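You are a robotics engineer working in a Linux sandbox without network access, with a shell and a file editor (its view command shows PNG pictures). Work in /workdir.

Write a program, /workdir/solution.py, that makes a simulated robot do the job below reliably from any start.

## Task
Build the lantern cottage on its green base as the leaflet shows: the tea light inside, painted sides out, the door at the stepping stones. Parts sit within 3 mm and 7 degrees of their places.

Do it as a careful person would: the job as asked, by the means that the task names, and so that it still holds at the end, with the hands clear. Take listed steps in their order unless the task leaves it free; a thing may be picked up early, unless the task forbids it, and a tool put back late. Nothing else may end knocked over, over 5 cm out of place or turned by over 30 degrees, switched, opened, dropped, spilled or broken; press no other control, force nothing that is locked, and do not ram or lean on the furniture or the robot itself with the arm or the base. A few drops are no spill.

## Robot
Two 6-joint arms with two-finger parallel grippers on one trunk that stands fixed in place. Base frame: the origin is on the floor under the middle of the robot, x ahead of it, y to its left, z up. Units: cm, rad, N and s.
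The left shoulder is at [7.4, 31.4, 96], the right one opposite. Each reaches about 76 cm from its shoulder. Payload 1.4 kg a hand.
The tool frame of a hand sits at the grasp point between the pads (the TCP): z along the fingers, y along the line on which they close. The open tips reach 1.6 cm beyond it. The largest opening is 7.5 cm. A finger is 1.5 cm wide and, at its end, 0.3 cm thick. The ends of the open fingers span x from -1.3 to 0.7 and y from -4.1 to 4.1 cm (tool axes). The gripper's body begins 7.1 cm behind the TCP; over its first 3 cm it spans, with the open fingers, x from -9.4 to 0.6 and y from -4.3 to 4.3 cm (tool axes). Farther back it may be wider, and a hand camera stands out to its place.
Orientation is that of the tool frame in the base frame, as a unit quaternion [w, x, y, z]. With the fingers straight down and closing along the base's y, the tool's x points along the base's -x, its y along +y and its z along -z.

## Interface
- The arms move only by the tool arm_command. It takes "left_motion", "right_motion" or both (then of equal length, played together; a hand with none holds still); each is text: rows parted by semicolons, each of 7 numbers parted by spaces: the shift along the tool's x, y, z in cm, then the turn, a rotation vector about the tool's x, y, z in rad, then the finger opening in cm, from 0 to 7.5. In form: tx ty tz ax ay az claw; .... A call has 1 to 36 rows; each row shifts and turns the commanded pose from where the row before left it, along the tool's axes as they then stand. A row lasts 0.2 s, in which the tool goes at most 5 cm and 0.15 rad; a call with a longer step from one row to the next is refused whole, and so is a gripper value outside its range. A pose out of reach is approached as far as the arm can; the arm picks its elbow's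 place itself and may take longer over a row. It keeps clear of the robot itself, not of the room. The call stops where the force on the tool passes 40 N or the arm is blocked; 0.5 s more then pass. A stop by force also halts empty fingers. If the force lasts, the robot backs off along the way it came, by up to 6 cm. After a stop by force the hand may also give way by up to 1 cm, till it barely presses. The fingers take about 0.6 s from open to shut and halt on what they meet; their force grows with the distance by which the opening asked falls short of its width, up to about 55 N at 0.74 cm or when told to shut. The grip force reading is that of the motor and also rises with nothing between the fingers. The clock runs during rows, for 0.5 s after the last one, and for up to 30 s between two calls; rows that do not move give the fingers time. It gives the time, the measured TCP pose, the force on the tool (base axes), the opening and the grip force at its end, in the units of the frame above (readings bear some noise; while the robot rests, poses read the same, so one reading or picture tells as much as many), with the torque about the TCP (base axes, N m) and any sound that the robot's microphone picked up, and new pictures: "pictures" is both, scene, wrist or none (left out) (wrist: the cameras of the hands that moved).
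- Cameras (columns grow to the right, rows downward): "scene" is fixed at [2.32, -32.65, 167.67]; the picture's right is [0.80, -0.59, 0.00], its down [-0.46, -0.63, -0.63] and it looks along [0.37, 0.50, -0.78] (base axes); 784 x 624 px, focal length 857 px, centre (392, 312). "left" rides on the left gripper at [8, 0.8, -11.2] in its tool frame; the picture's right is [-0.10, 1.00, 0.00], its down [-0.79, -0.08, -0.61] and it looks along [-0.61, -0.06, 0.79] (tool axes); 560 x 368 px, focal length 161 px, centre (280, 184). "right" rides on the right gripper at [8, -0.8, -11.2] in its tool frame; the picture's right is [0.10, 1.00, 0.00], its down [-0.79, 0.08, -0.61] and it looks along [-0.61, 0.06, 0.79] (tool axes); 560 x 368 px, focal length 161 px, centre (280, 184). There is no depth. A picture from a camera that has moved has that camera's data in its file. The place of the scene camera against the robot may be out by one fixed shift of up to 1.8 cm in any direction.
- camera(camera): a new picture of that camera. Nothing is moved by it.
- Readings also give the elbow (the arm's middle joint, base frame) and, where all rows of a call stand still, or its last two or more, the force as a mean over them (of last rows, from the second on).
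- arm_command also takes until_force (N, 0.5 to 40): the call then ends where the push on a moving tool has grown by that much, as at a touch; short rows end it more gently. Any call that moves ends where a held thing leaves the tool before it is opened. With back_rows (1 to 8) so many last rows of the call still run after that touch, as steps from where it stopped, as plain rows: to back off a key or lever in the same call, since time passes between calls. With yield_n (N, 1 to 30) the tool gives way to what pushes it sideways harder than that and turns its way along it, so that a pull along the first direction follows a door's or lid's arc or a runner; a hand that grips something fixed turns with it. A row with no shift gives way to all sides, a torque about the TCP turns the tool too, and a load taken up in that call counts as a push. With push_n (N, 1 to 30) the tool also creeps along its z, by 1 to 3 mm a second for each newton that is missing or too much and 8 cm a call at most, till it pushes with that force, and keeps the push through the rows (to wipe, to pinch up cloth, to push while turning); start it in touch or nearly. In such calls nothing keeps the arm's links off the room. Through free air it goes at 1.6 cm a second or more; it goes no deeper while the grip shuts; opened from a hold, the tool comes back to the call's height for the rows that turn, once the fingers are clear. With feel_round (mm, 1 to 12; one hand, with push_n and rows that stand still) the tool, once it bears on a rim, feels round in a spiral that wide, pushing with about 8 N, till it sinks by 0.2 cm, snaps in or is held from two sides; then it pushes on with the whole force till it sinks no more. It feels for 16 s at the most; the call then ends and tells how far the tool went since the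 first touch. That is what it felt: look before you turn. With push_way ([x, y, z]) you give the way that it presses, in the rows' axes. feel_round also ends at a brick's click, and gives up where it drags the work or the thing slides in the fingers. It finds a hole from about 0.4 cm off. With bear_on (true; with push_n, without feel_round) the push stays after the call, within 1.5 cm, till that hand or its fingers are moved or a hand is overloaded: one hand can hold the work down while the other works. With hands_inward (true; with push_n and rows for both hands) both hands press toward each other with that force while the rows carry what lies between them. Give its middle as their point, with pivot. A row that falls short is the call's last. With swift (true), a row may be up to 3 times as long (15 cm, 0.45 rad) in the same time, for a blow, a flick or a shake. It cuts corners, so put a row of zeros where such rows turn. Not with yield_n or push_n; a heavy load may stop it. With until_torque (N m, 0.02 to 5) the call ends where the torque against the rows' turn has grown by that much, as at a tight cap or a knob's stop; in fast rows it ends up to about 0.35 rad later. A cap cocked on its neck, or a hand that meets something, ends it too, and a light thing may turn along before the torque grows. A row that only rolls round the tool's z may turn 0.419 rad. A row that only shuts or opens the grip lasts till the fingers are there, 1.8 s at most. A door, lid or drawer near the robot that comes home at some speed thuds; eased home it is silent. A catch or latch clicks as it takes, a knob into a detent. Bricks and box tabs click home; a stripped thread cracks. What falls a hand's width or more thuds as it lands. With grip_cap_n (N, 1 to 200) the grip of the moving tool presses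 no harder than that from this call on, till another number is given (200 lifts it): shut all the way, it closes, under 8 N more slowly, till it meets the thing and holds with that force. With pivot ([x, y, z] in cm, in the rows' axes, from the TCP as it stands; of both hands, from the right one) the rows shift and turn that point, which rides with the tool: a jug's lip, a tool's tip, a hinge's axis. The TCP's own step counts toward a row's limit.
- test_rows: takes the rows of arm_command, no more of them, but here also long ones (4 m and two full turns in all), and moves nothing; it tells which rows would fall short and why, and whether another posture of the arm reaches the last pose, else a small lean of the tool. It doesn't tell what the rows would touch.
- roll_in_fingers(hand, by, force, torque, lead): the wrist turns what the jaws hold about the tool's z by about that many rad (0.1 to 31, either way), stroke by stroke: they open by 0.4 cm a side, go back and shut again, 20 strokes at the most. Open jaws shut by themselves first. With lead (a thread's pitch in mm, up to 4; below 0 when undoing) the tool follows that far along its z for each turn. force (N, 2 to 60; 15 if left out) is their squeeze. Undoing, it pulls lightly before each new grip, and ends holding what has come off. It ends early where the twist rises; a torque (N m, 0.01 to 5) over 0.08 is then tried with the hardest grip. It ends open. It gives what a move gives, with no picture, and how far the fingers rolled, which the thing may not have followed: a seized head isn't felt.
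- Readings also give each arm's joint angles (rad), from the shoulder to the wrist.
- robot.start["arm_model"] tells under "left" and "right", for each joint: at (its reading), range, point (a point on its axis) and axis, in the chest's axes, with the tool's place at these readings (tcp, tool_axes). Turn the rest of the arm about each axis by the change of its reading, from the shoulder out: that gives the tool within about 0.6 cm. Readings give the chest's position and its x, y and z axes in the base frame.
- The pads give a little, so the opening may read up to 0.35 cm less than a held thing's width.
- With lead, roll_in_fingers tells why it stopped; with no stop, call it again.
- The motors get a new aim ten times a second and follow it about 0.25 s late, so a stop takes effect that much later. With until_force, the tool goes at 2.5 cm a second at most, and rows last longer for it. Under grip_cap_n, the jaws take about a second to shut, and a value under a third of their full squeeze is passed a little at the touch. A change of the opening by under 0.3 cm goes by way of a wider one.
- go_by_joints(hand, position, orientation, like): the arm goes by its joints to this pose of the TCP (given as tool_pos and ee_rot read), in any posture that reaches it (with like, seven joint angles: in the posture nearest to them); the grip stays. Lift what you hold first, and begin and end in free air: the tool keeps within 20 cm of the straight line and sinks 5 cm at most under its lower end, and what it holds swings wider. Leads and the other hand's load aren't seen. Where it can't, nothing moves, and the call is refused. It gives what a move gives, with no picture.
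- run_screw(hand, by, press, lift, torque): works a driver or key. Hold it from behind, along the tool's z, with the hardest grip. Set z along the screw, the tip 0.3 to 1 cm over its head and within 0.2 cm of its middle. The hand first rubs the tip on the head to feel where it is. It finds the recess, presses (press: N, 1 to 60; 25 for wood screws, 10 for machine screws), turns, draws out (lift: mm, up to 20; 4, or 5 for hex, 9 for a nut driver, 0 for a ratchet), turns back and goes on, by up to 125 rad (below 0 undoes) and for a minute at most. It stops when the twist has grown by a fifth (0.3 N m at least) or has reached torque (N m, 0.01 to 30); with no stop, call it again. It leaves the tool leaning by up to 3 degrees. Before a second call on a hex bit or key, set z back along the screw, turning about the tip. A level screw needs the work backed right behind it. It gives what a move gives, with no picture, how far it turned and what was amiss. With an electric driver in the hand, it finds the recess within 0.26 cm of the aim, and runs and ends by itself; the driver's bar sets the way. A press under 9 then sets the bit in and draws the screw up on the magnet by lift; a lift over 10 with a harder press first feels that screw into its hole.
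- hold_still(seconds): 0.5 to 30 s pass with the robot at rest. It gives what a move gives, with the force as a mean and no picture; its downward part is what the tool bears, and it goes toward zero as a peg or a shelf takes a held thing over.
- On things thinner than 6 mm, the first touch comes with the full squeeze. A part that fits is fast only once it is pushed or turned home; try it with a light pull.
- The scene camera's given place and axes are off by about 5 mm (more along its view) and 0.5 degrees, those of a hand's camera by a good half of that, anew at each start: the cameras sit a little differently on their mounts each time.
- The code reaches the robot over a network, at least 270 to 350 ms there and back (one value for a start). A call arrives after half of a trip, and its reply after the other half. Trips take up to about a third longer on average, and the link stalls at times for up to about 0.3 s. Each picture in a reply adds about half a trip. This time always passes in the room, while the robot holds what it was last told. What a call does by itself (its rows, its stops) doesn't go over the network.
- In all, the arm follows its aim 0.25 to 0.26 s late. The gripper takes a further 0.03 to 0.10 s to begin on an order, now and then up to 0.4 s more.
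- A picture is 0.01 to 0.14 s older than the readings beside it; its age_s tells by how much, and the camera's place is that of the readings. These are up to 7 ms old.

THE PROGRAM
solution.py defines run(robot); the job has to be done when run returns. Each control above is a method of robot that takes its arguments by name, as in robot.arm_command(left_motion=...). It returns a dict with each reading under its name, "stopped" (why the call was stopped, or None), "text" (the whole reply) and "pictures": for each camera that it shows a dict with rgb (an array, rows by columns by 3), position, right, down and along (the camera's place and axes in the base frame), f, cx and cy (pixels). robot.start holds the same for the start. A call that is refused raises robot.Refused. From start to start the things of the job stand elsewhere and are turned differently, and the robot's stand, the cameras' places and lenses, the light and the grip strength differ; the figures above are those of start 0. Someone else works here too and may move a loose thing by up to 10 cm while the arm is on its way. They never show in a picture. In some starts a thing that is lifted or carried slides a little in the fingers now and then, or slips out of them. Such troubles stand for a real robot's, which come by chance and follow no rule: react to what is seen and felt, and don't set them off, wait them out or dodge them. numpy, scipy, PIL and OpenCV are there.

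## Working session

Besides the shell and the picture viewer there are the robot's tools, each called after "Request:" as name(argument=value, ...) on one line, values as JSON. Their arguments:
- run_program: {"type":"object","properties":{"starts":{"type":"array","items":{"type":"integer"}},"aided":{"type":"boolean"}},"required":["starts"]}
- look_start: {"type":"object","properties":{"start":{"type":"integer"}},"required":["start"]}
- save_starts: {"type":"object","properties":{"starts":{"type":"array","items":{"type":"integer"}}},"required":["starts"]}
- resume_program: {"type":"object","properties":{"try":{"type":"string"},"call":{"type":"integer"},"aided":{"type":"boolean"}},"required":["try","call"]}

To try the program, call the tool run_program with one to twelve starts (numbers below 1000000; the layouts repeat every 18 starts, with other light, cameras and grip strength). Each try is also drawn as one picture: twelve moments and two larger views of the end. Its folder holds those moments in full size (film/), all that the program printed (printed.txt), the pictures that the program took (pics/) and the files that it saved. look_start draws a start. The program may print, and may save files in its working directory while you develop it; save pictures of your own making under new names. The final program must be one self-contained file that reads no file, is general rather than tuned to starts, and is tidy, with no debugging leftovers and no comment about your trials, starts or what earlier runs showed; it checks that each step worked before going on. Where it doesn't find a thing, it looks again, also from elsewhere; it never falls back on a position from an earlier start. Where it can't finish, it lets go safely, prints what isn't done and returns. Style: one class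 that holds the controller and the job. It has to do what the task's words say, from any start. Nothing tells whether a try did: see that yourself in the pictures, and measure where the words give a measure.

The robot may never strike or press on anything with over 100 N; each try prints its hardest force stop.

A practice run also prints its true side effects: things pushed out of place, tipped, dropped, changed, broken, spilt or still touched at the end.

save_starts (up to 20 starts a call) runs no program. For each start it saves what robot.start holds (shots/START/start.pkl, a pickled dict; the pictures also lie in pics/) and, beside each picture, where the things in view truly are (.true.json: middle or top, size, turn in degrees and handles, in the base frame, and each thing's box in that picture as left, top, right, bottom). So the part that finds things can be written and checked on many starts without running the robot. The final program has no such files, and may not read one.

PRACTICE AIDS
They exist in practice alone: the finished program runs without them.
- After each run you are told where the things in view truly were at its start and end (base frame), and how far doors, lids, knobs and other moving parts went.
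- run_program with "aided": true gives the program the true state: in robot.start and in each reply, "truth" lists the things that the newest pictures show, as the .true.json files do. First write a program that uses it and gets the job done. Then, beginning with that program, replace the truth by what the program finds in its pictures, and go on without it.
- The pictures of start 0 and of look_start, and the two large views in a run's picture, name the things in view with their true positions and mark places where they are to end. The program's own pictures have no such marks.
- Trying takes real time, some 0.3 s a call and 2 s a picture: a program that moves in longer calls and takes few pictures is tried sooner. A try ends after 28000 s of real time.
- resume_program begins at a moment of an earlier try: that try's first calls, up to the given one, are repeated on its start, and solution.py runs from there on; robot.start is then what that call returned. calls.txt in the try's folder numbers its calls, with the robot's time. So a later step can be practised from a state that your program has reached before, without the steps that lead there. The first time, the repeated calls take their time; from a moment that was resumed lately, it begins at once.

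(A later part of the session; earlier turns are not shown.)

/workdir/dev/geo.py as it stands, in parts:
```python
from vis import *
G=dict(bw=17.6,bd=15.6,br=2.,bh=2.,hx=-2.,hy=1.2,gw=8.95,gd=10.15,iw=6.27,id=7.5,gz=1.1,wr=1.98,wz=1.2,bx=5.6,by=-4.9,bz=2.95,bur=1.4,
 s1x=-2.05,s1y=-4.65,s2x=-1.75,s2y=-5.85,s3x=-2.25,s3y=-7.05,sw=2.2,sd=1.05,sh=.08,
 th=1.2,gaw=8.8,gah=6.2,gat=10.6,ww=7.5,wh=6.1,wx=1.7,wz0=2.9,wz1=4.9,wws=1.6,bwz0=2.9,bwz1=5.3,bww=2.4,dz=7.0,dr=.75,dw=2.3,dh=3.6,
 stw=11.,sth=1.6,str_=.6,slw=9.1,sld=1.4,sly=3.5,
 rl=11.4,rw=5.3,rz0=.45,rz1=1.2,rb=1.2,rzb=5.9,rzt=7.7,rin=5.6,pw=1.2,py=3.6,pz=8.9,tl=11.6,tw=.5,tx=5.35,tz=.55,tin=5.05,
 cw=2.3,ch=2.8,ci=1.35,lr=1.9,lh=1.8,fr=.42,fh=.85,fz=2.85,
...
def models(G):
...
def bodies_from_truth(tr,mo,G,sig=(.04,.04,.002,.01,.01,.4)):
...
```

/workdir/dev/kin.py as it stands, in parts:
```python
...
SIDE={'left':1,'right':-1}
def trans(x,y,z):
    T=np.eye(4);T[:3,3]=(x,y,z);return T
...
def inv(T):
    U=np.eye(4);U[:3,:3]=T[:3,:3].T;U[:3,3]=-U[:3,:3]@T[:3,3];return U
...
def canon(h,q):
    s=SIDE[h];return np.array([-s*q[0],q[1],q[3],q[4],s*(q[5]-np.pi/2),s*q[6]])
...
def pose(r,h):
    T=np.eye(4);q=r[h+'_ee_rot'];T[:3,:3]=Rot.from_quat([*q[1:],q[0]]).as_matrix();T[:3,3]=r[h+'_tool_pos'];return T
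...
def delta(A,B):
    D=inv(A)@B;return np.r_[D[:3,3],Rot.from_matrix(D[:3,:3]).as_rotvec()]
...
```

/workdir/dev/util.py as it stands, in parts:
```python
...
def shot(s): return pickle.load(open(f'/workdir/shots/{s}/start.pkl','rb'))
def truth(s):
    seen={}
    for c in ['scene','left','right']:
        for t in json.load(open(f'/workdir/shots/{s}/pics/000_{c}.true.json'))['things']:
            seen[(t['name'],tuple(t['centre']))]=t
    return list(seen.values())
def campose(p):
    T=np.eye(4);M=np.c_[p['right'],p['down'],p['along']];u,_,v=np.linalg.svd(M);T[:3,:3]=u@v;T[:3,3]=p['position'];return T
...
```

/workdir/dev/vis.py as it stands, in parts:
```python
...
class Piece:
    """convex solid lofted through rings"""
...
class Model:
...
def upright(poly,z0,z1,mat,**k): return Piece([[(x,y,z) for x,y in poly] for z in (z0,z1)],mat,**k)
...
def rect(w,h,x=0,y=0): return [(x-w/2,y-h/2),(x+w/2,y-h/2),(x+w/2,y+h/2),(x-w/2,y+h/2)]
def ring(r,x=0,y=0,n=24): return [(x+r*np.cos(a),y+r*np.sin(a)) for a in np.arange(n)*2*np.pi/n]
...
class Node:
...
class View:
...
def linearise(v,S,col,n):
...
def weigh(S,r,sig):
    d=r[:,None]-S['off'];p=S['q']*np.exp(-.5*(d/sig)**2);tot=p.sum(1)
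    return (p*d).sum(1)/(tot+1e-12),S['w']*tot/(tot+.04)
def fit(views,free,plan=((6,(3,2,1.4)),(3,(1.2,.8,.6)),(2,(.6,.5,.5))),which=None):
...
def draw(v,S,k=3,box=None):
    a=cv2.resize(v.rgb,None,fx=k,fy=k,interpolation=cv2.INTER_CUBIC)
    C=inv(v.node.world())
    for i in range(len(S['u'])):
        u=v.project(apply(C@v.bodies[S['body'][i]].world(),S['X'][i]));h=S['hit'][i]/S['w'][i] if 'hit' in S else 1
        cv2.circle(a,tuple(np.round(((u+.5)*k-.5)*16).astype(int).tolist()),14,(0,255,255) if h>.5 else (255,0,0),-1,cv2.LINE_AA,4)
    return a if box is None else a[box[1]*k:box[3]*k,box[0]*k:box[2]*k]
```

View /workdir/tmp/a.png

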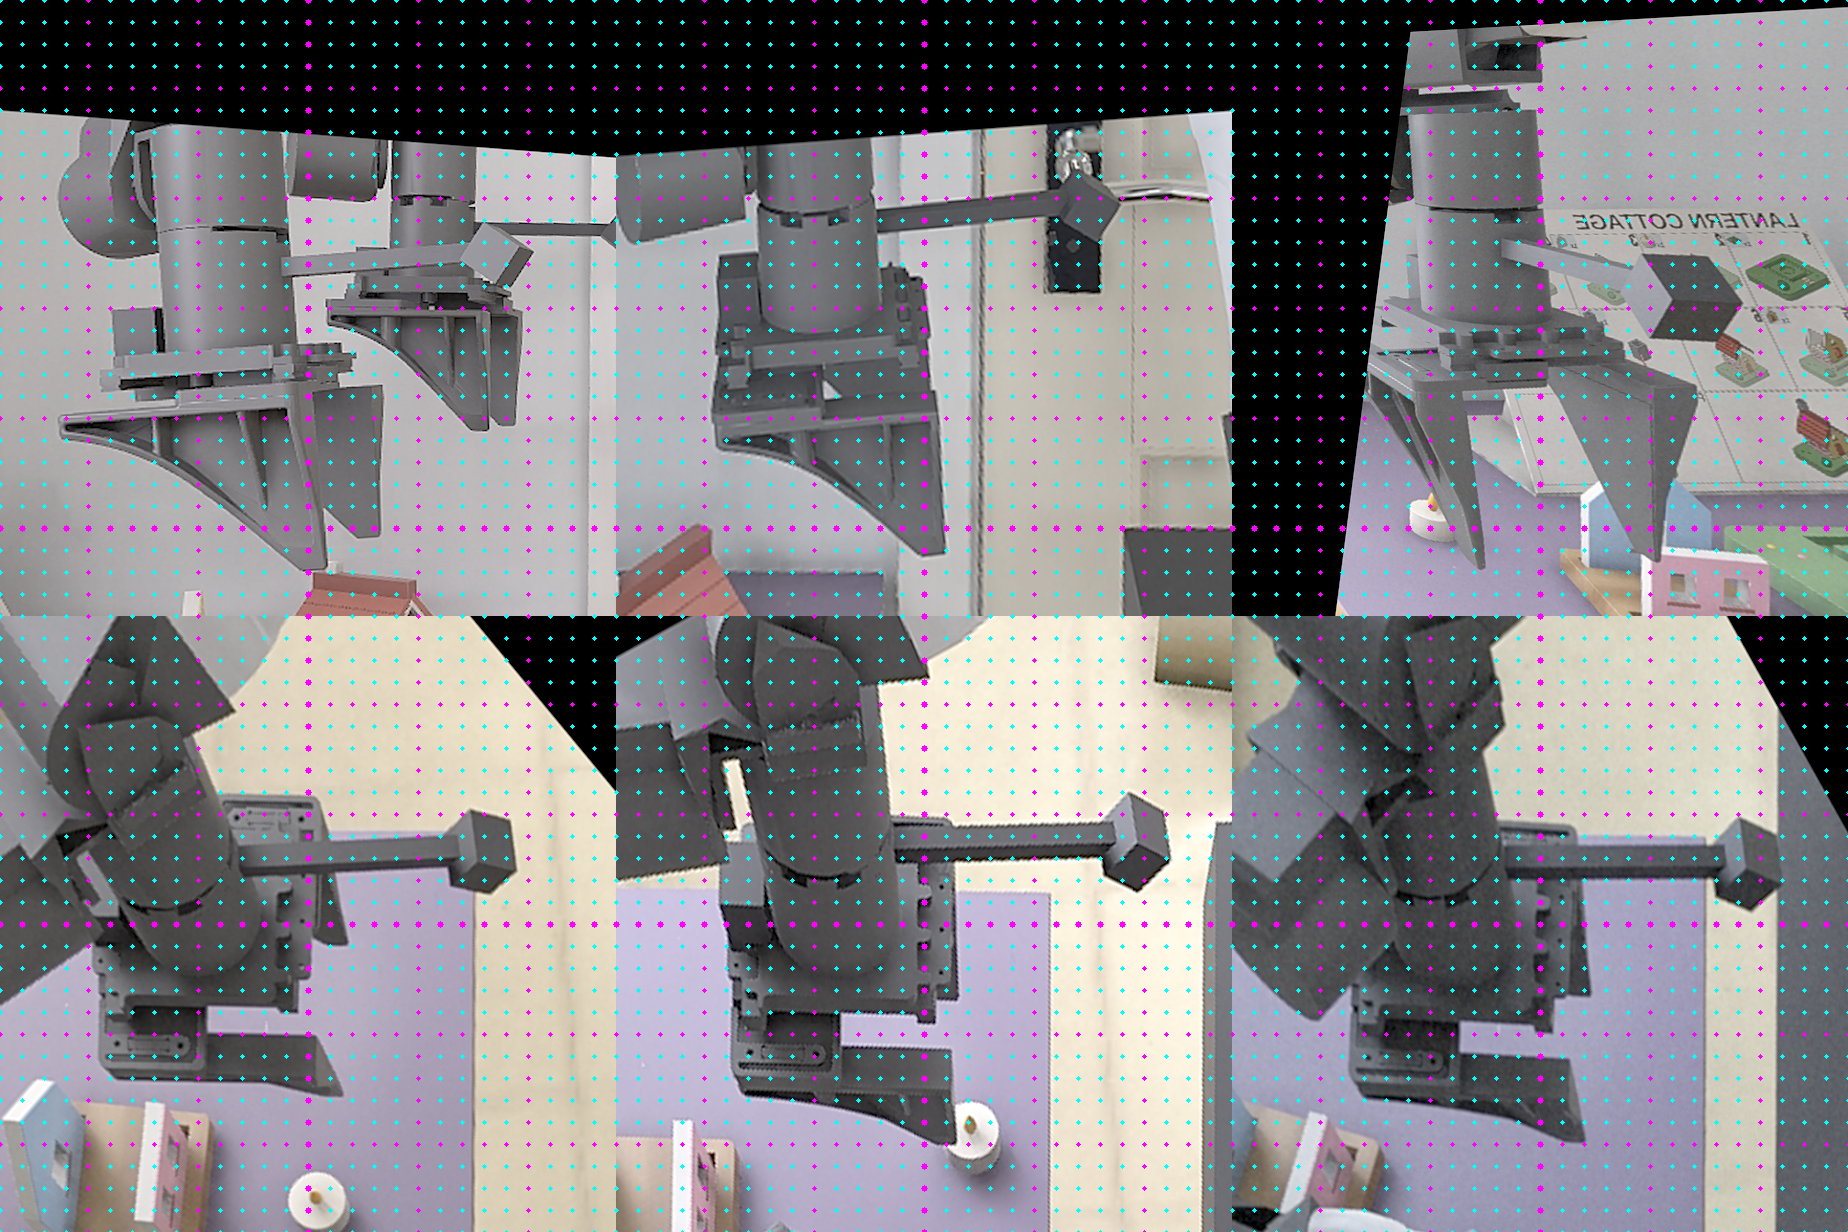

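View /workdir/tmp/b.png

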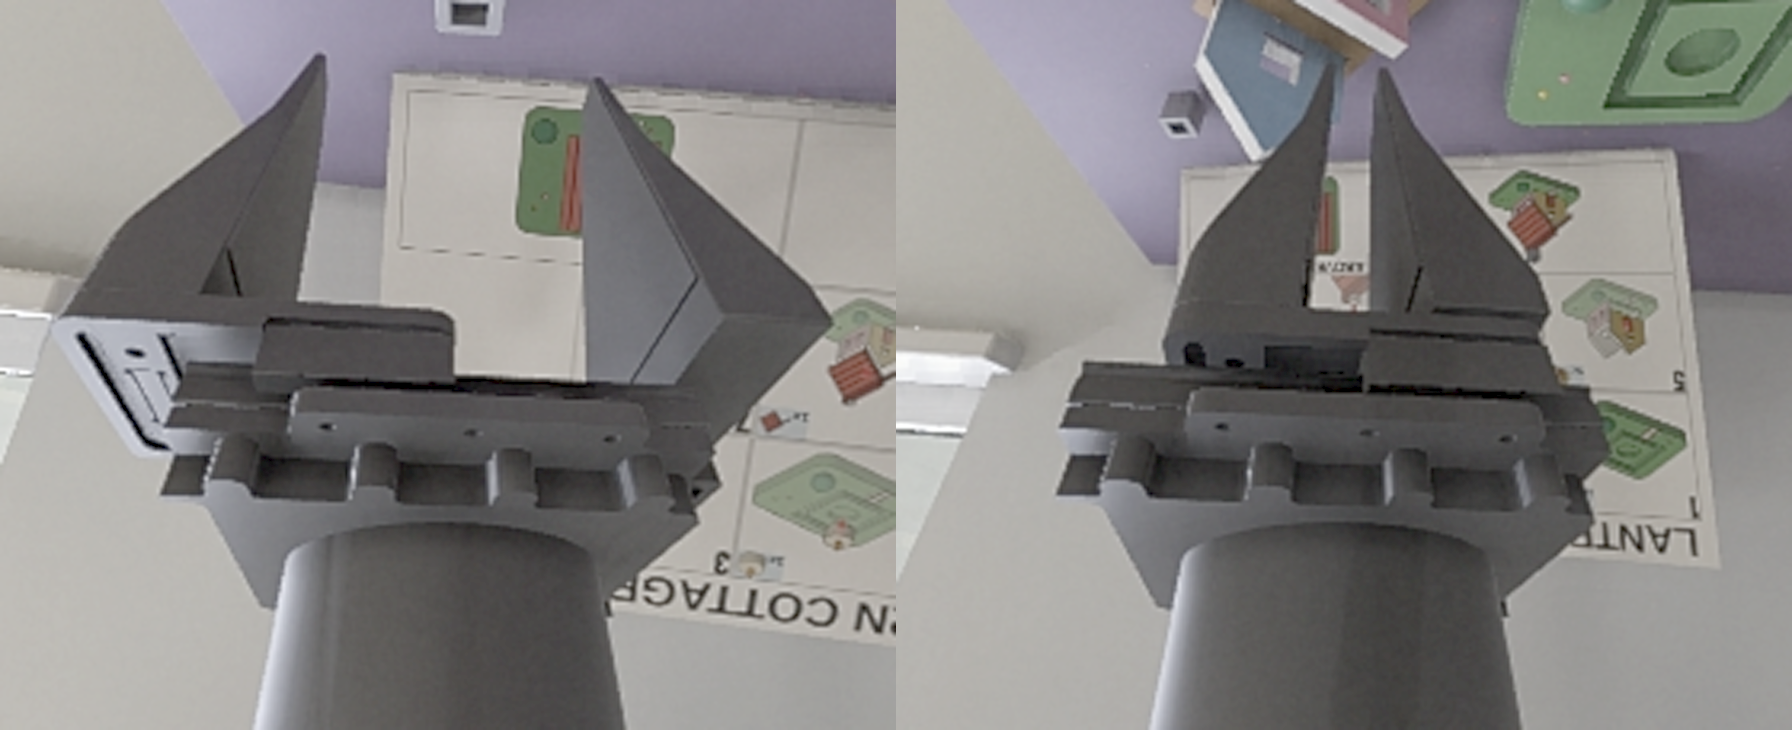

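```bash
cd /workdir; cat > tmp/g2.py <<'E'
import sys,time;sys.path.insert(0,'dev')
from util import *
L=pickle.load(open('runs/003_start4/log.pkl','rb'))
r=L[102][3];p=r['pictures']['right'];C=inv(pose(r,'right'))@campose(p);np.set_printoptions(precision=4);print(C)
r=L[90][3];print(inv(pose(r,'left'))@campose(r['pictures']['left']));np.set_printoptions(precision=2)
def bp(u,v,ax,val):
    d=C[:3,:3]@np.array([(u/3.2+140-280)/161.4,(v/3.2+140-184)/161.4,1]);return C[:3,3]+d*(val-C[ax,3])/d[ax]
for q in [(320,55),(275,108),(130,218),(60,318),(230,250),(243,295),(440,312),(455,385),(597,78),(640,125),(805,280),(830,322),(697,275),(720,318),(185,365),(165,425),(165,495),(295,395),(645,400),(700,385),(698,520)]: print(q,bp(*q,0,.65))
for q in [(320,55),(326,100),(318,180),(300,300),(230,250),(243,295)]: print(q,bp(*q,1,-3.75))
for q in [(590,80),(583,150),(585,380),(697,275),(720,318),(635,380)]: print(q,bp(*q,1,3.75))
for q in [(1335-896,62),(1305-896,305),(1385-896,68),(1372-896,315),(1418-896,268),(1433-896,310),(1180-896,290),(1548-896,305)]: print(q,bp(*q,0,.65))
E
python3 tmp/g2.py
```

```text
[[  0.0977  -0.7862  -0.6102   7.9946]
 [  0.9952   0.0777   0.0592  -0.7663]
 [  0.0009  -0.6131   0.79   -11.1556]
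 [  0.       0.       0.       1.    ]]
[[ -0.0973  -0.7867  -0.6096   8.0391]
 [  0.9953  -0.0757  -0.0612   0.7886]
 [  0.002   -0.6127   0.7904 -11.2165]
 [  0.       0.       0.       1.    ]]
(320, 55) [ 0.65 -3.69  1.84]
(275, 108) [ 0.65 -4.22 -0.89]
(130, 218) [ 0.65 -5.82 -4.65]
(60, 318) [ 0.65 -5.86 -6.69]
(230, 250) [ 0.65 -3.86 -5.23]
(243, 295) [ 0.65 -3.36 -6.11]
(440, 312) [ 0.65 -0.18 -6.22]
(455, 385) [ 0.65  0.05 -7.41]
(597, 78) [0.65 4.32 1.9 ]
(640, 125) [ 0.65  4.93 -0.35]
(805, 280) [ 0.65  6.71 -5.07]
(830, 322) [ 0.65  6.66 -5.96]
(697, 275) [ 0.65  4.59 -5.12]
(720, 318) [ 0.65  4.64 -6.01]
(185, 365) [ 0.65 -3.8  -7.32]
(165, 425) [ 0.65 -3.74 -8.13]
(165, 495) [ 0.65 -3.41 -8.9 ]
(295, 395) [ 0.65 -2.18 -7.66]
(645, 400) [ 0.65  2.86 -7.49]
(700, 385) [ 0.65  3.81 -7.22]
(698, 520) [ 0.65  3.09 -8.96]
(320, 55) [ 0.49 -3.75  2.12]
(326, 100) [-1.37 -3.75  2.58]
(318, 180) [-3.18 -3.75  0.81]
(300, 300) [-5.01 -3.75 -2.28]
(230, 250) [ 0.91 -3.75 -5.44]
(243, 295) [-0.44 -3.75 -5.37]
(590, 80) [1.15 3.75 0.88]
(583, 150) [-0.44  3.75 -0.18]
(585, 380) [-3.93  3.75 -4.79]
(697, 275) [ 1.8   3.75 -6.06]
(720, 318) [ 1.86  3.75 -6.86]
(635, 380) [-1.31  3.75 -6.13]
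(439, 62) [ 0.65 -0.32  2.03]
(409, 305) [ 0.65 -0.69 -6.12]
(489, 68) [0.65 1.13 1.94]
(476, 315) [ 0.65  0.41 -6.23]
(522, 268) [ 0.65  1.29 -5.21]
(537, 310) [ 0.65  1.44 -6.07]
(284, 290) [ 0.65 -2.75 -5.97]
(652, 305) [ 0.65  3.5  -5.83]
```

Request:
save_starts(starts=[18,19,20,21,22,23,24,25,26,27,28,29,30,31,32,33,34,35])

```text
shots/18: start.pkl, pics/000_scene.true.json, pics/000_right.true.json, pics/000_left.true.json
shots/19: start.pkl, pics/000_scene.true.json, pics/000_right.true.json, pics/000_left.true.json
shots/20: start.pkl, pics/000_scene.true.json, pics/000_right.true.json, pics/000_left.true.json
shots/21: start.pkl, pics/000_scene.true.json, pics/000_right.true.json, pics/000_left.true.json
shots/22: start.pkl, pics/000_scene.true.json, pics/000_right.true.json, pics/000_left.true.json
shots/23: start.pkl, pics/000_scene.true.json, pics/000_right.true.json, pics/000_left.true.json
shots/24: start.pkl, pics/000_scene.true.json, pics/000_right.true.json, pics/000_left.true.json
shots/25: start.pkl, pics/000_scene.true.json, pics/000_right.true.json, pics/000_left.true.json
shots/26: start.pkl, pics/000_scene.true.json, pics/000_right.true.json, pics/000_left.true.json
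shots/27: start.pkl, pics/000_scene.true.json, pics/000_right.true.json, pics/000_left.true.json
shots/28: start.pkl, pics/000_scene.true.json, pics/000_right.true.json, pics/000_left.true.json
shots/29: start.pkl, pics/000_scene.true.json, pics/000_right.true.json, pics/000_left.true.json
shots/30: start.pkl, pics/000_scene.true.json, pics/000_right.true.json, pics/000_left.true.json
shots/31: start.pkl, pics/000_scene.true.json, pics/000_right.true.json, pics/000_left.true.json
shots/32: start.pkl, pics/000_scene.true.json, pics/000_right.true.json, pics/000_left.true.json
shots/33: start.pkl, pics/000_scene.true.json, pics/000_right.true.json, pics/000_left.true.json
shots/34: start.pkl, pics/000_scene.true.json, pics/000_right.true.json, pics/000_left.true.json
shots/35: start.pkl, pics/000_scene.true.json, pics/000_right.true.json, pics/000_left.true.json
```

Request:
save_starts(starts=[36,37,38,39,40,41,42,43,44,45,46,47,48,49,50,51,52,53])

```text
shots/36: start.pkl, pics/000_scene.true.json, pics/000_right.true.json, pics/000_left.true.json
shots/37: start.pkl, pics/000_scene.true.json, pics/000_right.true.json, pics/000_left.true.json
shots/38: start.pkl, pics/000_scene.true.json, pics/000_right.true.json, pics/000_left.true.json
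shots/39: start.pkl, pics/000_scene.true.json, pics/000_right.true.json, pics/000_left.true.json
shots/40: start.pkl, pics/000_scene.true.json, pics/000_right.true.json, pics/000_left.true.json
shots/41: start.pkl, pics/000_scene.true.json, pics/000_right.true.json, pics/000_left.true.json
shots/42: start.pkl, pics/000_scene.true.json, pics/000_right.true.json, pics/000_left.true.json
shots/43: start.pkl, pics/000_scene.true.json, pics/000_right.true.json, pics/000_left.true.json
shots/44: start.pkl, pics/000_scene.true.json, pics/000_right.true.json, pics/000_left.true.json
shots/45: start.pkl, pics/000_scene.true.json, pics/000_right.true.json, pics/000_left.true.json
shots/46: start.pkl, pics/000_scene.true.json, pics/000_right.true.json, pics/000_left.true.json
shots/47: start.pkl, pics/000_scene.true.json, pics/000_right.true.json, pics/000_left.true.json
shots/48: start.pkl, pics/000_scene.true.json, pics/000_right.true.json, pics/000_left.true.json
shots/49: start.pkl, pics/000_scene.true.json, pics/000_right.true.json, pics/000_left.true.json
shots/50: start.pkl, pics/000_scene.true.json, pics/000_right.true.json, pics/000_left.true.json
shots/51: start.pkl, pics/000_scene.true.json, pics/000_right.true.json, pics/000_left.true.json
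shots/52: start.pkl, pics/000_scene.true.json, pics/000_right.true.json, pics/000_left.true.json
shots/53: start.pkl, pics/000_scene.true.json, pics/000_right.true.json, pics/000_left.true.json
```

```bash
cd /workdir; cat > tmp/c1.py <<'E'
import sys,time;sys.path.insert(0,'dev')
from util import *
for s in [0,18,36,1,19,37,4,22,40]:
    d=shot(s);p=d['pictures']['scene'];print(s,p['position'],p['f'],d['left_tool_pos'],[(t['centre'][:2],t['yaw']) for t in truth(s) if t['name'] in ('cottage base','chimney','leaflet')])
W=np.zeros((312*4,392*5,3),np.uint8)
for i,s in enumerate(range(18,38)):
    W[312*(i//5):312*(i//5+1),392*(i%5):392*(i%5+1)]=cv2.resize(shot(s)['pictures']['scene']['rgb'],(392,312),interpolation=cv2.INTER_AREA)
cv2.imwrite('tmp/a.png',W[:,:,::-1])
E
python3 tmp/c1.py
```

```text
0 [  2.32 -32.65 167.67] 857.2 [21.51, 51.13, 95.91] [([44.3, 15.6], 101.0), ([62.2, -0.5], 0.0)]
18 [-13.24 -48.57 194.66] 857.2 [33.32, 27.19, 96.08] [([44.3, 15.6], 101.0), ([62.2, -0.5], 0.0), ([76.6, 27.7], -93.0)]
36 [ -6.53 -66.89 119.63] 857.2 [26.22, 58.67, 96.04] [([44.3, 15.6], 101.0), ([62.2, -0.5], 0.0)]
1 [ 11.67 -65.74 105.2 ] 778.2 [30.48, 13.62, 100.09] [([54.1, 2.1], -102.0), ([40.2, -0.8], -42.0)]
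19 [ 21.77  30.92 174.67] 801.8 [35.99, 21.34, 95.93] [([54.1, 2.1], -102.0), ([40.2, -0.8], -42.0)]
37 [ 16.7   19.29 174.88] 758.0 [31.12, 12.39, 95.93] [([54.1, 2.1], -102.0), ([40.2, -0.8], -42.0)]
4 [ 11.53  46.06 168.91] 748.2 [25.82, 46.96, 95.79] [([53.7, 8.5], -86.0), ([62.5, -23.9], 97.0)]
22 [ 22.36 -48.77 169.87] 808.3 [25.74, 47.15, 95.84] [([53.7, 8.5], -86.0), ([62.5, -23.9], 97.0)]
40 [ 33.51 -57.95 166.12] 768.1 [25.78, 46.92, 99.76] [([53.7, 8.5], -86.0), ([62.5, -23.9], 97.0)]
```

View /workdir/tmp/a.png

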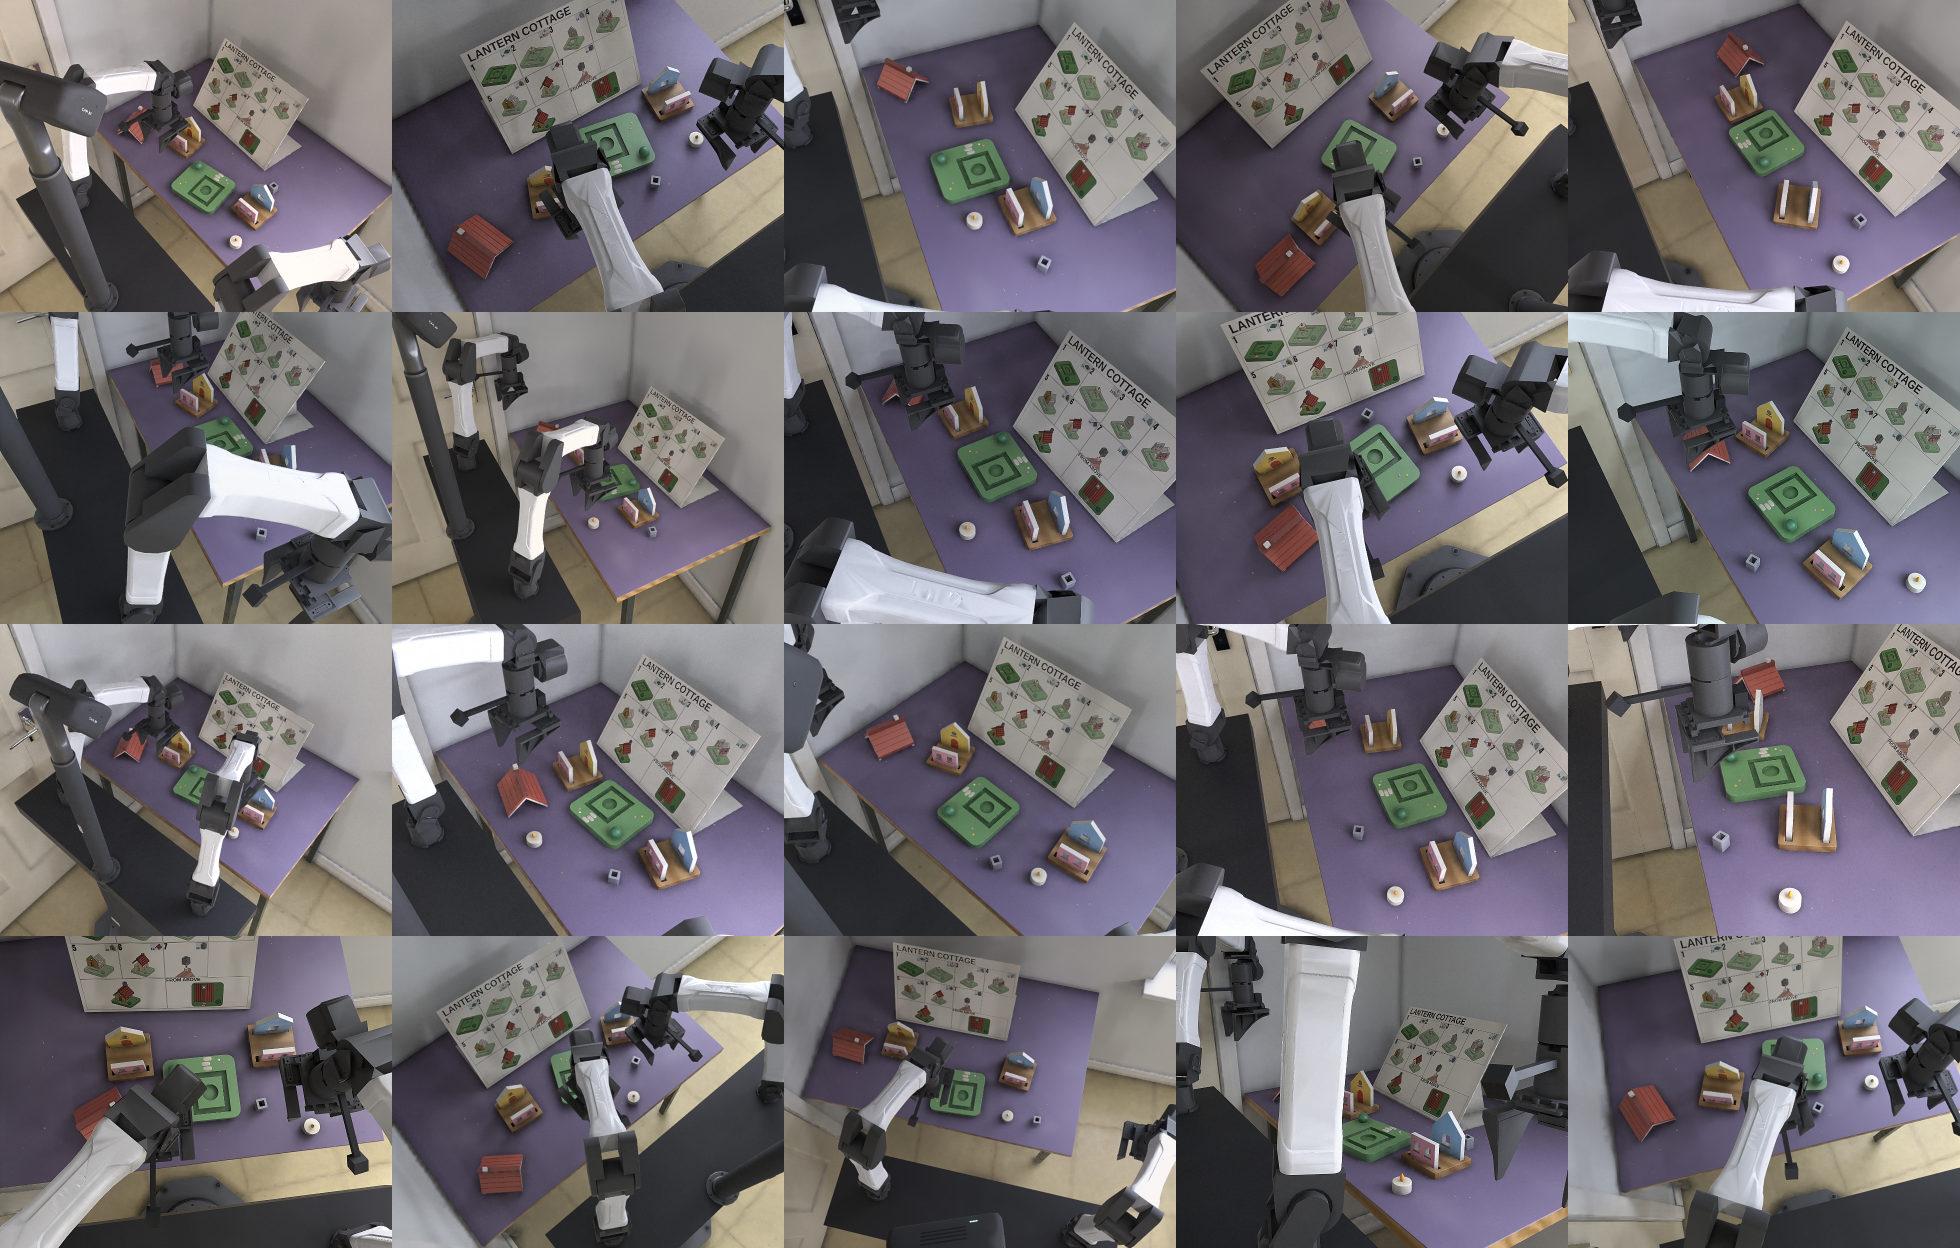

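```bash
cd /workdir; cat >> dev/geo.py <<'E'
H=dict(fx=.65,tz=1.6,t0=.3,b0=-.5,z1=-.5,t1=.62,b1=-2.3,i1=0.,z2=-3.,t2=1.45,b2=-5.3,i2=.2,z3=-5.,t3=2.25,b3=-8.,i3=.42)
def hand_model(w,H=H):
    g=type('g',(),H);P=[]
    lv=[(g.tz,g.b0,0,g.t0),(g.z1,g.b1,g.i1,g.t1),(g.z2,g.b2,g.i2,g.t2),(g.z3,g.b3,g.i3,g.t3)]
    for s in (-1,1):
        R=[[(x,s*(w/2+y),z) for x,y in ((g.fx,i),(g.fx,t),(b,t),(b,i))] for z,b,i,t in lv]
        P+=[Piece(R[k:k+2],'dark') for k in range(3)]
        P.append(upright(rect(10.1,2.1,-4.35,s*(w/2+1.45)),-6.8,-4.9,'dark',seen=False))
    P+=[upright(rect(10.1,8.6,-4.35,0),-9.4,-5.9,'dark',seen=False),upright(ring(3.,-4.4,0,8),-20,-9.4,'dark',seen=False)]
    return Model(P)
def mount(r,h): return inv(pose(r,h))@campose(r['pictures'][h])
def campose(p):
    T=np.eye(4);M_=np.c_[p['right'],p['down'],p['along']];u,_,v=np.linalg.svd(M_);T[:3,:3]=u@v;T[:3,3]=p['position'];return T
E
cat > tmp/b1.py <<'E'
import sys,time;sys.path.insert(0,'dev')
from util import *
from geo import *
import geo
# fingers: bundle over start pictures (mount errors average out)
data=[]
for s in range(54):
    d=shot(s)
    for h in SIDE: data.append((h,d['pictures'][h],mount(d,h),7.5))
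keys=list(H)
Hh=dict(H);st={}
for it in range(5):
    mo=hand_model(7.5,Hh);dE=[(hand_model(7.5,{**Hh,k:Hh[k]+.01}).E-mo.E)/.01 for k in keys]
    A=np.eye(len(keys))/.5**2;b=A@np.array([Hh[k]-H[k] for k in keys]);offs=[]
    for n,(h,p,C,w) in enumerate(data):
        hand=Node('hand',trans(0,0,0),model=mo);cam=Node('cam',C,(.3,.3,.3,.3,.3,.3))
        if n in st: cam.T=st[n]
        v=View(p,cam,[hand]);use,cov,col=fit([v],[cam],plan=((10,(5,3,2)),(4,(2,1.2,.8)),(2,(.6,.5))));S=use[0][1];st[n]=cam.T
        r,J=linearise(v,S,col,6);r,wt=weigh(S,r,.6);wt=wt/.7**2
        Js=[]
        for D in dE:
            S2=dict(S);S2['X']=S['X']+1e-3*(D[S['edge'],0]*(1-S['frac'][:,None])+D[S['edge'],1]*S['frac'][:,None])
            Js.append((linearise(v,S2,{},0)[0]-linearise(v,S,{},0)[0])/1e-3)
        Js=np.array(Js).T;Hp=np.linalg.inv(cam.cov)+J.T@(J*wt[:,None]);gp=np.linalg.inv(cam.cov)@delta(cam.T0,cam.T)+J.T@(wt*r);X=Js.T@(J*wt[:,None])
        A+=Js.T@(Js*wt[:,None])-X@np.linalg.solve(Hp,X.T);b+=Js.T@(wt*r)-X@np.linalg.solve(Hp,gp)
        offs.append(np.r_[cam.T[:3,3]-C[:3,3],np.degrees(delta(C,cam.T)[3:]),S['hit'].sum()/S['w'].sum(),np.sqrt(np.average(r**2,weights=wt))])
        if n in(0,3): cv2.imwrite(f'tmp/h{n}.png',draw(v,S,4,(150,140,420,280))[:,:,::-1])
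    x=-np.linalg.solve(A,b)
    for k,dx in zip(keys,x): Hh[k]+=dx
    offs=np.array(offs);print({k:round(float(v),2) for k,v in Hh.items()});print(offs[::2].mean(0),offs[1::2].mean(0),offs.std(0))
cv2.imwrite('tmp/a.png',np.vstack([cv2.imread('tmp/h0.png'),cv2.imread('tmp/h3.png')]))
E
time python3 tmp/b1.py
```

```text
{'fx': 0.59, 'tz': 1.44, 't0': 0.3, 'b0': -0.55, 'z1': -0.62, 't1': 0.59, 'b1': -2.36, 'i1': 0.04, 'z2': -2.95, 't2': 1.48, 'b2': -4.41, 'i2': 0.2, 'z3': -5.83, 't3': 2.67, 'b3': -8.0, 'i3': 0.56}
[-0.15 -0.06  0.11  0.87  0.15 -0.06  0.75  0.43] [-0.19 -0.01  0.1   0.9   0.12  0.06  0.81  0.42] [0.24 0.17 0.25 0.13 0.2  0.16 0.06 0.05]
{'fx': 0.59, 'tz': 1.44, 't0': 0.3, 'b0': -0.55, 'z1': -0.6, 't1': 0.58, 'b1': -2.35, 'i1': 0.04, 'z2': -2.93, 't2': 1.47, 'b2': -4.42, 'i2': 0.19, 'z3': -5.81, 't3': 2.68, 'b3': -8.0, 'i3': 0.49}
[ 0.03 -0.04 -0.01 -0.05  0.2  -0.03  0.78  0.31] [-0.   -0.03 -0.03 -0.08  0.11  0.05  0.83  0.3 ] [0.24 0.17 0.25 0.11 0.17 0.15 0.05 0.04]
{'fx': 0.59, 'tz': 1.44, 't0': 0.3, 'b0': -0.55, 'z1': -0.58, 't1': 0.58, 'b1': -2.33, 'i1': 0.04, 'z2': -2.83, 't2': 1.42, 'b2': -4.34, 'i2': 0.18, 'z3': -5.8, 't3': 2.69, 'b3': -8.0, 'i3': 0.42}
[ 0.03 -0.04  0.   -0.07  0.17 -0.03  0.79  0.29] [ 0.   -0.03 -0.01 -0.12  0.12  0.04  0.84  0.27] [0.24 0.17 0.25 0.11 0.16 0.16 0.05 0.04]
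{'fx': 0.59, 'tz': 1.44, 't0': 0.3, 'b0': -0.54, 'z1': -0.57, 't1': 0.58, 'b1': -2.31, 'i1': 0.04, 'z2': -2.64, 't2': 1.35, 'b2': -4.18, 'i2': 0.17, 'z3': -5.8, 't3': 2.68, 'b3': -8.0, 'i3': 0.38}
[ 0.02 -0.02  0.   -0.06  0.09 -0.02  0.79  0.27] [-0.   -0.04 -0.01 -0.13  0.13  0.04  0.85  0.24] [0.24 0.17 0.25 0.12 0.15 0.15 0.05 0.04]
{'fx': 0.6, 'tz': 1.44, 't0': 0.3, 'b0': -0.54, 'z1': -0.55, 't1': 0.58, 'b1': -2.29, 'i1': 0.04, 'z2': -2.49, 't2': 1.28, 'b2': -4.04, 'i2': 0.16, 'z3': -5.8, 't3': 2.69, 'b3': -8.0, 'i3': 0.38}
[ 0.01 -0.01  0.    0.01  0.08 -0.03  0.79  0.26] [-0.01 -0.02 -0.01 -0.06  0.1   0.06  0.85  0.23] [0.24 0.17 0.25 0.11 0.14 0.16 0.05 0.04]
real	0m14.609s
user	0m14.491s
sys	0m0.260s
```

View /workdir/tmp/a.png

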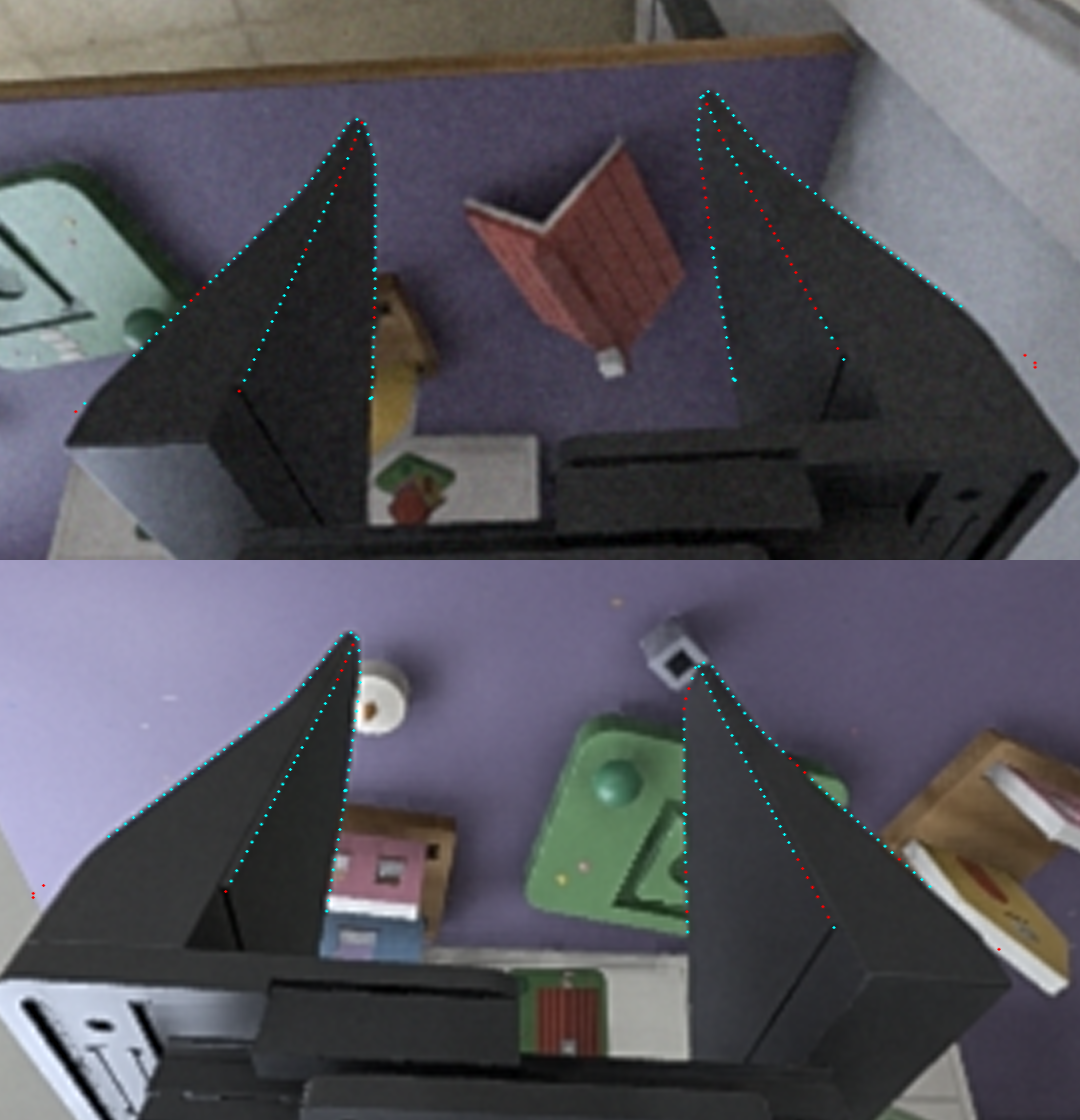

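```bash
cd /workdir; python3 - <<'E'
import re
s=open('dev/geo.py').read()
s=re.sub(r"H=dict\(fx.*\n","H=dict(fx=.6,tz=1.45,t0=.3,b0=-.55,z1=-.55,t1=.58,b1=-2.3,i1=0.04,z2=-2.5,t2=1.29,b2=-4.05,i2=.16,z3=-5.,t3=2.35,b3=-7.,i3=.33)\n",s)
s=s.replace("bx=5.6,by=-4.9,bz=2.95","bx=5.8,by=-4.9,bz=2.8")
open('dev/geo.py','w').write(s)
E
cat > tmp/b2.py <<'E'
import sys,time;sys.path.insert(0,'dev')
from util import *
from geo import *
data=[]
for s in range(54):
    d=shot(s);data.append(('scene',d['pictures']['scene'],sum([truth(k) for k in [s]],[]),None,None))
L=pickle.load(open('runs/003_start4/log.pkl','rb'))
for i,(tag,h,cmd,r) in enumerate(L):
    if tag=='view':
        tr=[t for t in L[-1][3]['truth'] if t['name']!='electric tea light' or i>98];data.append((h,r['pictures'][h],tr,r,i))
keys=[k for k in G];Gh=dict(G);st={}
sg={k:.3 for k in keys}
for k in 'bw bd gaw gat ww wh cw ch stw sth lr lw pz tl sly'.split(): sg[k]=.01
for k in 'ly lty'.split(): sg[k]=2.
hand=hand_model(7.5);mounts={}
for h in SIDE:
    vs=[];cam=Node('cam',mount(L[0][3],h),(.3,.3,.3,.3,.3,.3))
    for d in data:
        if d[0]==h: vs.append(View(d[1],cam,[Node('hand',trans(0,0,0),model=hand)]))
    fit(vs[::3],[cam],plan=((10,(5,3,2)),(4,(2,1.2,.8)),(2,(.6,.5))));mounts[h]=cam.T;print(h,delta(cam.T0,cam.T))
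for it in range(6):
    mo=models(Gh);dE={}
    for k in keys:
        m2=models({**Gh,k:Gh[k]+.01});dE[k]={n:(m2[n].E-mo[n].E)/.01 for n in mo if np.abs(m2[n].E-mo[n].E).max()>1e-9}
    A=np.diag([1/sg[k]**2 for k in keys]);b=A@np.array([Gh[k]-G[k] for k in keys]);offs=[];fits=[]
    for n,(h,p,tr,r,idx) in enumerate(data):
        B=bodies_from_truth(tr,mo,Gh);free=list(B)
        if h=='scene': cam=top=Node('cam',campose(p),(2,2,2,.6,.6,.6))
        else:
            top=Node('tool',pose(r,h),(1,1,1,4,4,4));cam=Node('cam',mounts[h],parent=top);B.append(Node('hand',trans(0,0,0),parent=top,model=hand))
        v=View(p,cam,B)
        if n in st: top.T=st[n]
        else: fit([v],[top],plan=((25,(15,10,7,5)),(25,(10,7,5)),(10,(4,3,2)),(4,(2,1.2,.8))),which=free)
        use,cov,col=fit([v],[top]+free,plan=((4,(2,1.2,.8)),(3,(.8,.6))),which=free);S=use[0][1];st[n]=top.T
        N=6*len(col);res,J=linearise(v,S,col,N);res,wt=weigh(S,res,.7);wt=wt/.7**2
        score=S['hit'].sum()/S['w'].sum();offs.append((score,np.sqrt(np.average(res**2,weights=wt))))
        fits.append((h,idx,top.T0,top.T,score,r and r[h+'_joint angles']))
        if it==5 and h!='scene': cv2.imwrite(f'tmp/o{idx}.png',draw(v,S,2)[:,:,::-1])
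        if score<.5: continue
        Js=[];r0=linearise(v,S,{},0)[0]
        for k in keys:
            X=S['X'].copy()
            for bi,bd in enumerate(B):
                if bd.name in dE[k]:
                    j=S['body']==bi;D=dE[k][bd.name];X[j]+=1e-3*(D[S['edge'][j],0]*(1-S['frac'][j,None])+D[S['edge'][j],1]*S['frac'][j,None])
            Js.append((linearise(v,{**S,'X':X},{},0)[0]-r0)/1e-3)
        P=np.zeros((N,N))
        for nd,c in col.items(): P[c:c+6,c:c+6]=np.linalg.inv(nd.cov)
        Js=np.array(Js).T;Hp=P+J.T@(J*wt[:,None]);gp=P@np.concatenate([delta(nd.T0,nd.T) for nd in col])+J.T@(wt*res);X=Js.T@(J*wt[:,None])
        A+=Js.T@(Js*wt[:,None])-X@np.linalg.solve(Hp,X.T);b+=Js.T@(wt*res)-X@np.linalg.solve(Hp,gp)
    x=-np.linalg.solve(A,b)
    for k,dx in zip(keys,x): Gh[k]+=dx
    offs=np.array(offs);print(it,offs[:54].mean(0),offs[54:].mean(0),(offs[:,0]<.5).sum(),np.abs(x).max())
print(','.join(f'{k}={v:.2f}' for k,v in Gh.items()))
pickle.dump((Gh,fits),open('tmp/b2.pkl','wb'))
for h,idx,T0,T,sc,q in fits[54:]: print(h,idx,'%.2f'%sc,'world dpos',T[:3,3]-T0[:3,3],'tool drot',np.degrees(delta(T0,T)[3:]),np.degrees(canon(h,q)).round())
E
time python3 tmp/b2.py
```

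```text
left [ 0.02  0.18 -0.18 -0.    0.    0.  ]
right [-0.32  0.18  0.05 -0.   -0.    0.  ]
0 [0.76 0.35] [0.84 0.35] 0 0.4921327676266721
1 [0.77 0.27] [0.86 0.28] 0 0.3003552686661406
2 [0.77 0.26] [0.86 0.26] 0 0.1743963999255248
3 [0.77 0.26] [0.87 0.25] 0 0.24992135265422757
4 [0.77 0.25] [0.87 0.24] 0 0.11620137075833532
5 [0.77 0.25] [0.87 0.24] 0 0.015024938399315423
bw=17.61,bd=15.60,br=1.97,bh=1.93,hx=-1.99,hy=1.19,gw=8.91,gd=10.12,iw=6.28,id=7.46,gz=1.11,wr=1.99,wz=1.17,bx=6.21,by=-4.80,bz=2.85,bur=1.47,s1x=-1.97,s1y=-4.69,s2x=-1.67,s2y=-5.90,s3x=-2.17,s3y=-7.11,sw=2.12,sd=0.98,sh=0.06,th=1.18,gaw=8.81,gah=6.17,gat=10.57,ww=7.49,wh=6.08,wx=1.70,wz0=2.74,wz1=4.76,wws=1.58,bwz0=2.76,bwz1=5.16,bww=2.40,dz=6.95,dr=0.78,dw=2.38,dh=3.54,stw=11.01,sth=1.52,str_=0.49,slw=9.20,sld=1.45,sly=3.50,rl=11.60,rw=5.40,rz0=0.63,rz1=1.52,rb=1.34,rzb=6.22,rzt=7.79,rin=6.00,pw=1.17,py=3.59,pz=8.89,tl=11.59,tw=0.63,tx=5.37,tz=0.62,tin=5.34,cw=2.33,ch=2.78,ci=1.32,lr=1.90,lh=1.90,fr=0.40,fh=0.82,fz=2.54,lw=42.03,ly=-9.69,lz=0.43,lty=5.35,ltz=26.46
left 80 0.89 world dpos [-0.12  0.2  -0.29] tool drot [-2.94  1.03  5.89] [-25.  55.  41.  70.   6.  24.]
left 81 0.87 world dpos [-2.02  0.96 -2.19] tool drot [-4.48  4.76  6.18] [-22.  73.  20.  76.   4.  22.]
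left 82 0.90 world dpos [-0.25  0.61 -0.07] tool drot [-1.49  2.42  5.33] [-27.  77.  21.  78.   0. -32.]
left 83 0.89 world dpos [ 0.75 -0.2   0.51] tool drot [-0.92  2.68  5.45] [-29.  69.  27.  82.  -1. -71.]
left 84 0.89 world dpos [-0.41  0.22 -0.44] tool drot [-2.77 -1.53  5.78] [-18.  50.  53.  76.   1.  72.]
left 85 0.90 world dpos [-0.32  0.08 -0.46] tool drot [-1.98 -2.22  5.67] [-18.  45.  77.  57.   1.  87.]
left 86 0.89 world dpos [-0.    0.36 -0.27] tool drot [-3.24  0.28  5.68] [-28.  42.  63.  71.   4.  37.]
left 87 0.86 world dpos [-0.14  0.17 -0.14] tool drot [-2.9   1.18  5.76] [-9. 20. 96. 58.  2. 18.]
left 88 0.85 world dpos [-0.08  0.08 -0.11] tool drot [-2.72  1.23  5.79] [ -8.  28. 100.  45.   2.  18.]
left 89 0.87 world dpos [-0.18 -0.02 -0.17] tool drot [-2.52  1.4   5.78] [-7. 28. 89. 52.  3. 16.]
left 90 0.88 world dpos [-0.24 -0.14 -0.32] tool drot [-2.34  1.54  5.79] [-6. 29. 85. 45.  6. 15.]
left 91 0.90 world dpos [-0.57 -0.64 -0.5 ] tool drot [-1.78 -2.41  5.85] [ 2. 29. 87. 58.  1. 97.]
left 92 0.80 world dpos [-0.12  0.09  0.01] tool drot [-0.92  1.92  5.27] [-12.  35.  77.  62.   2. -68.]
left 93 0.83 world dpos [-0.24 -0.39 -0.46] tool drot [-1.52  2.43  5.35] [14. 24. 93. 37. -2. -5.]
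left 94 0.82 world dpos [-0.23 -0.48 -0.46] tool drot [-1.6   2.49  5.3 ] [17. 31. 93. 30. -3. -7.]
left 95 0.87 world dpos [ 0.1  -0.54 -0.02] tool drot [1.18 2.99 5.21] [ 10.  32.  84.  53.   3. -71.]
left 96 0.90 world dpos [-0.45 -0.93 -0.55] tool drot [-3.3  -1.    5.53] [23. 32. 85. 52. -3. 76.]
left 97 0.83 world dpos [-0.23 -0.17 -0.13] tool drot [-1.74  2.13  5.47] [16. 16. 98. 65. -1. -6.]
right 98 0.86 world dpos [-0.04 -0.08  0.02] tool drot [ 2.3   0.02 -2.26] [ 7. 26. 86. 68.  0. -7.]
right 99 0.84 world dpos [-0.19  0.24 -0.03] tool drot [ 2.06  0.46 -2.32] [ 0. 45. 73. 50. -0. -0.]
right 100 0.78 world dpos [0.05 0.07 0.07] tool drot [ 1.11  1.65 -1.95] [ 3. 49. 71. 59. -0. 56.]
right 101 0.88 world dpos [-0.16 -0.01 -0.09] tool drot [ 2.21  0.52 -2.21] [ 6. 44. 78. 34. -3. -5.]
right 102 0.88 world dpos [-0.15  0.04 -0.12] tool drot [ 2.04  0.5  -2.04] [ 7. 50. 72. 28. -3. -6.]
right 103 0.90 world dpos [-0.1  -0.08 -0.06] tool drot [ 2.36  0.13 -2.15] [ 11.  31.  78.  56.  -3. -10.]
right 104 0.90 world dpos [-0.07 -0.04 -0.05] tool drot [ 2.41 -0.45 -2.35] [ 22.  37.  69.  56.  -7. -20.]
right 105 0.86 world dpos [-0.24 -0.06 -0.11] tool drot [ 3.13  0.83 -2.41] [25. 60. 30. 87. -1. 26.]
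right 106 0.88 world dpos [-0.01 -0.06 -0.05] tool drot [ 1.07 -2.4  -2.36] [ 29.  39.  71.  64. -21. -77.]
right 107 0.88 world dpos [-0.1   0.04 -0.2 ] tool drot [ 1.94 -1.97 -2.44] [ 29.  40.  72.  60. -10. -57.]
right 108 0.89 world dpos [-0.02 -0.1  -0.15] tool drot [ 2.43 -1.32 -2.31] [ 29.  32.  76.  60.  -8. -37.]
real	2m1.823s
user	3m26.522s
sys	0m1.274s
```

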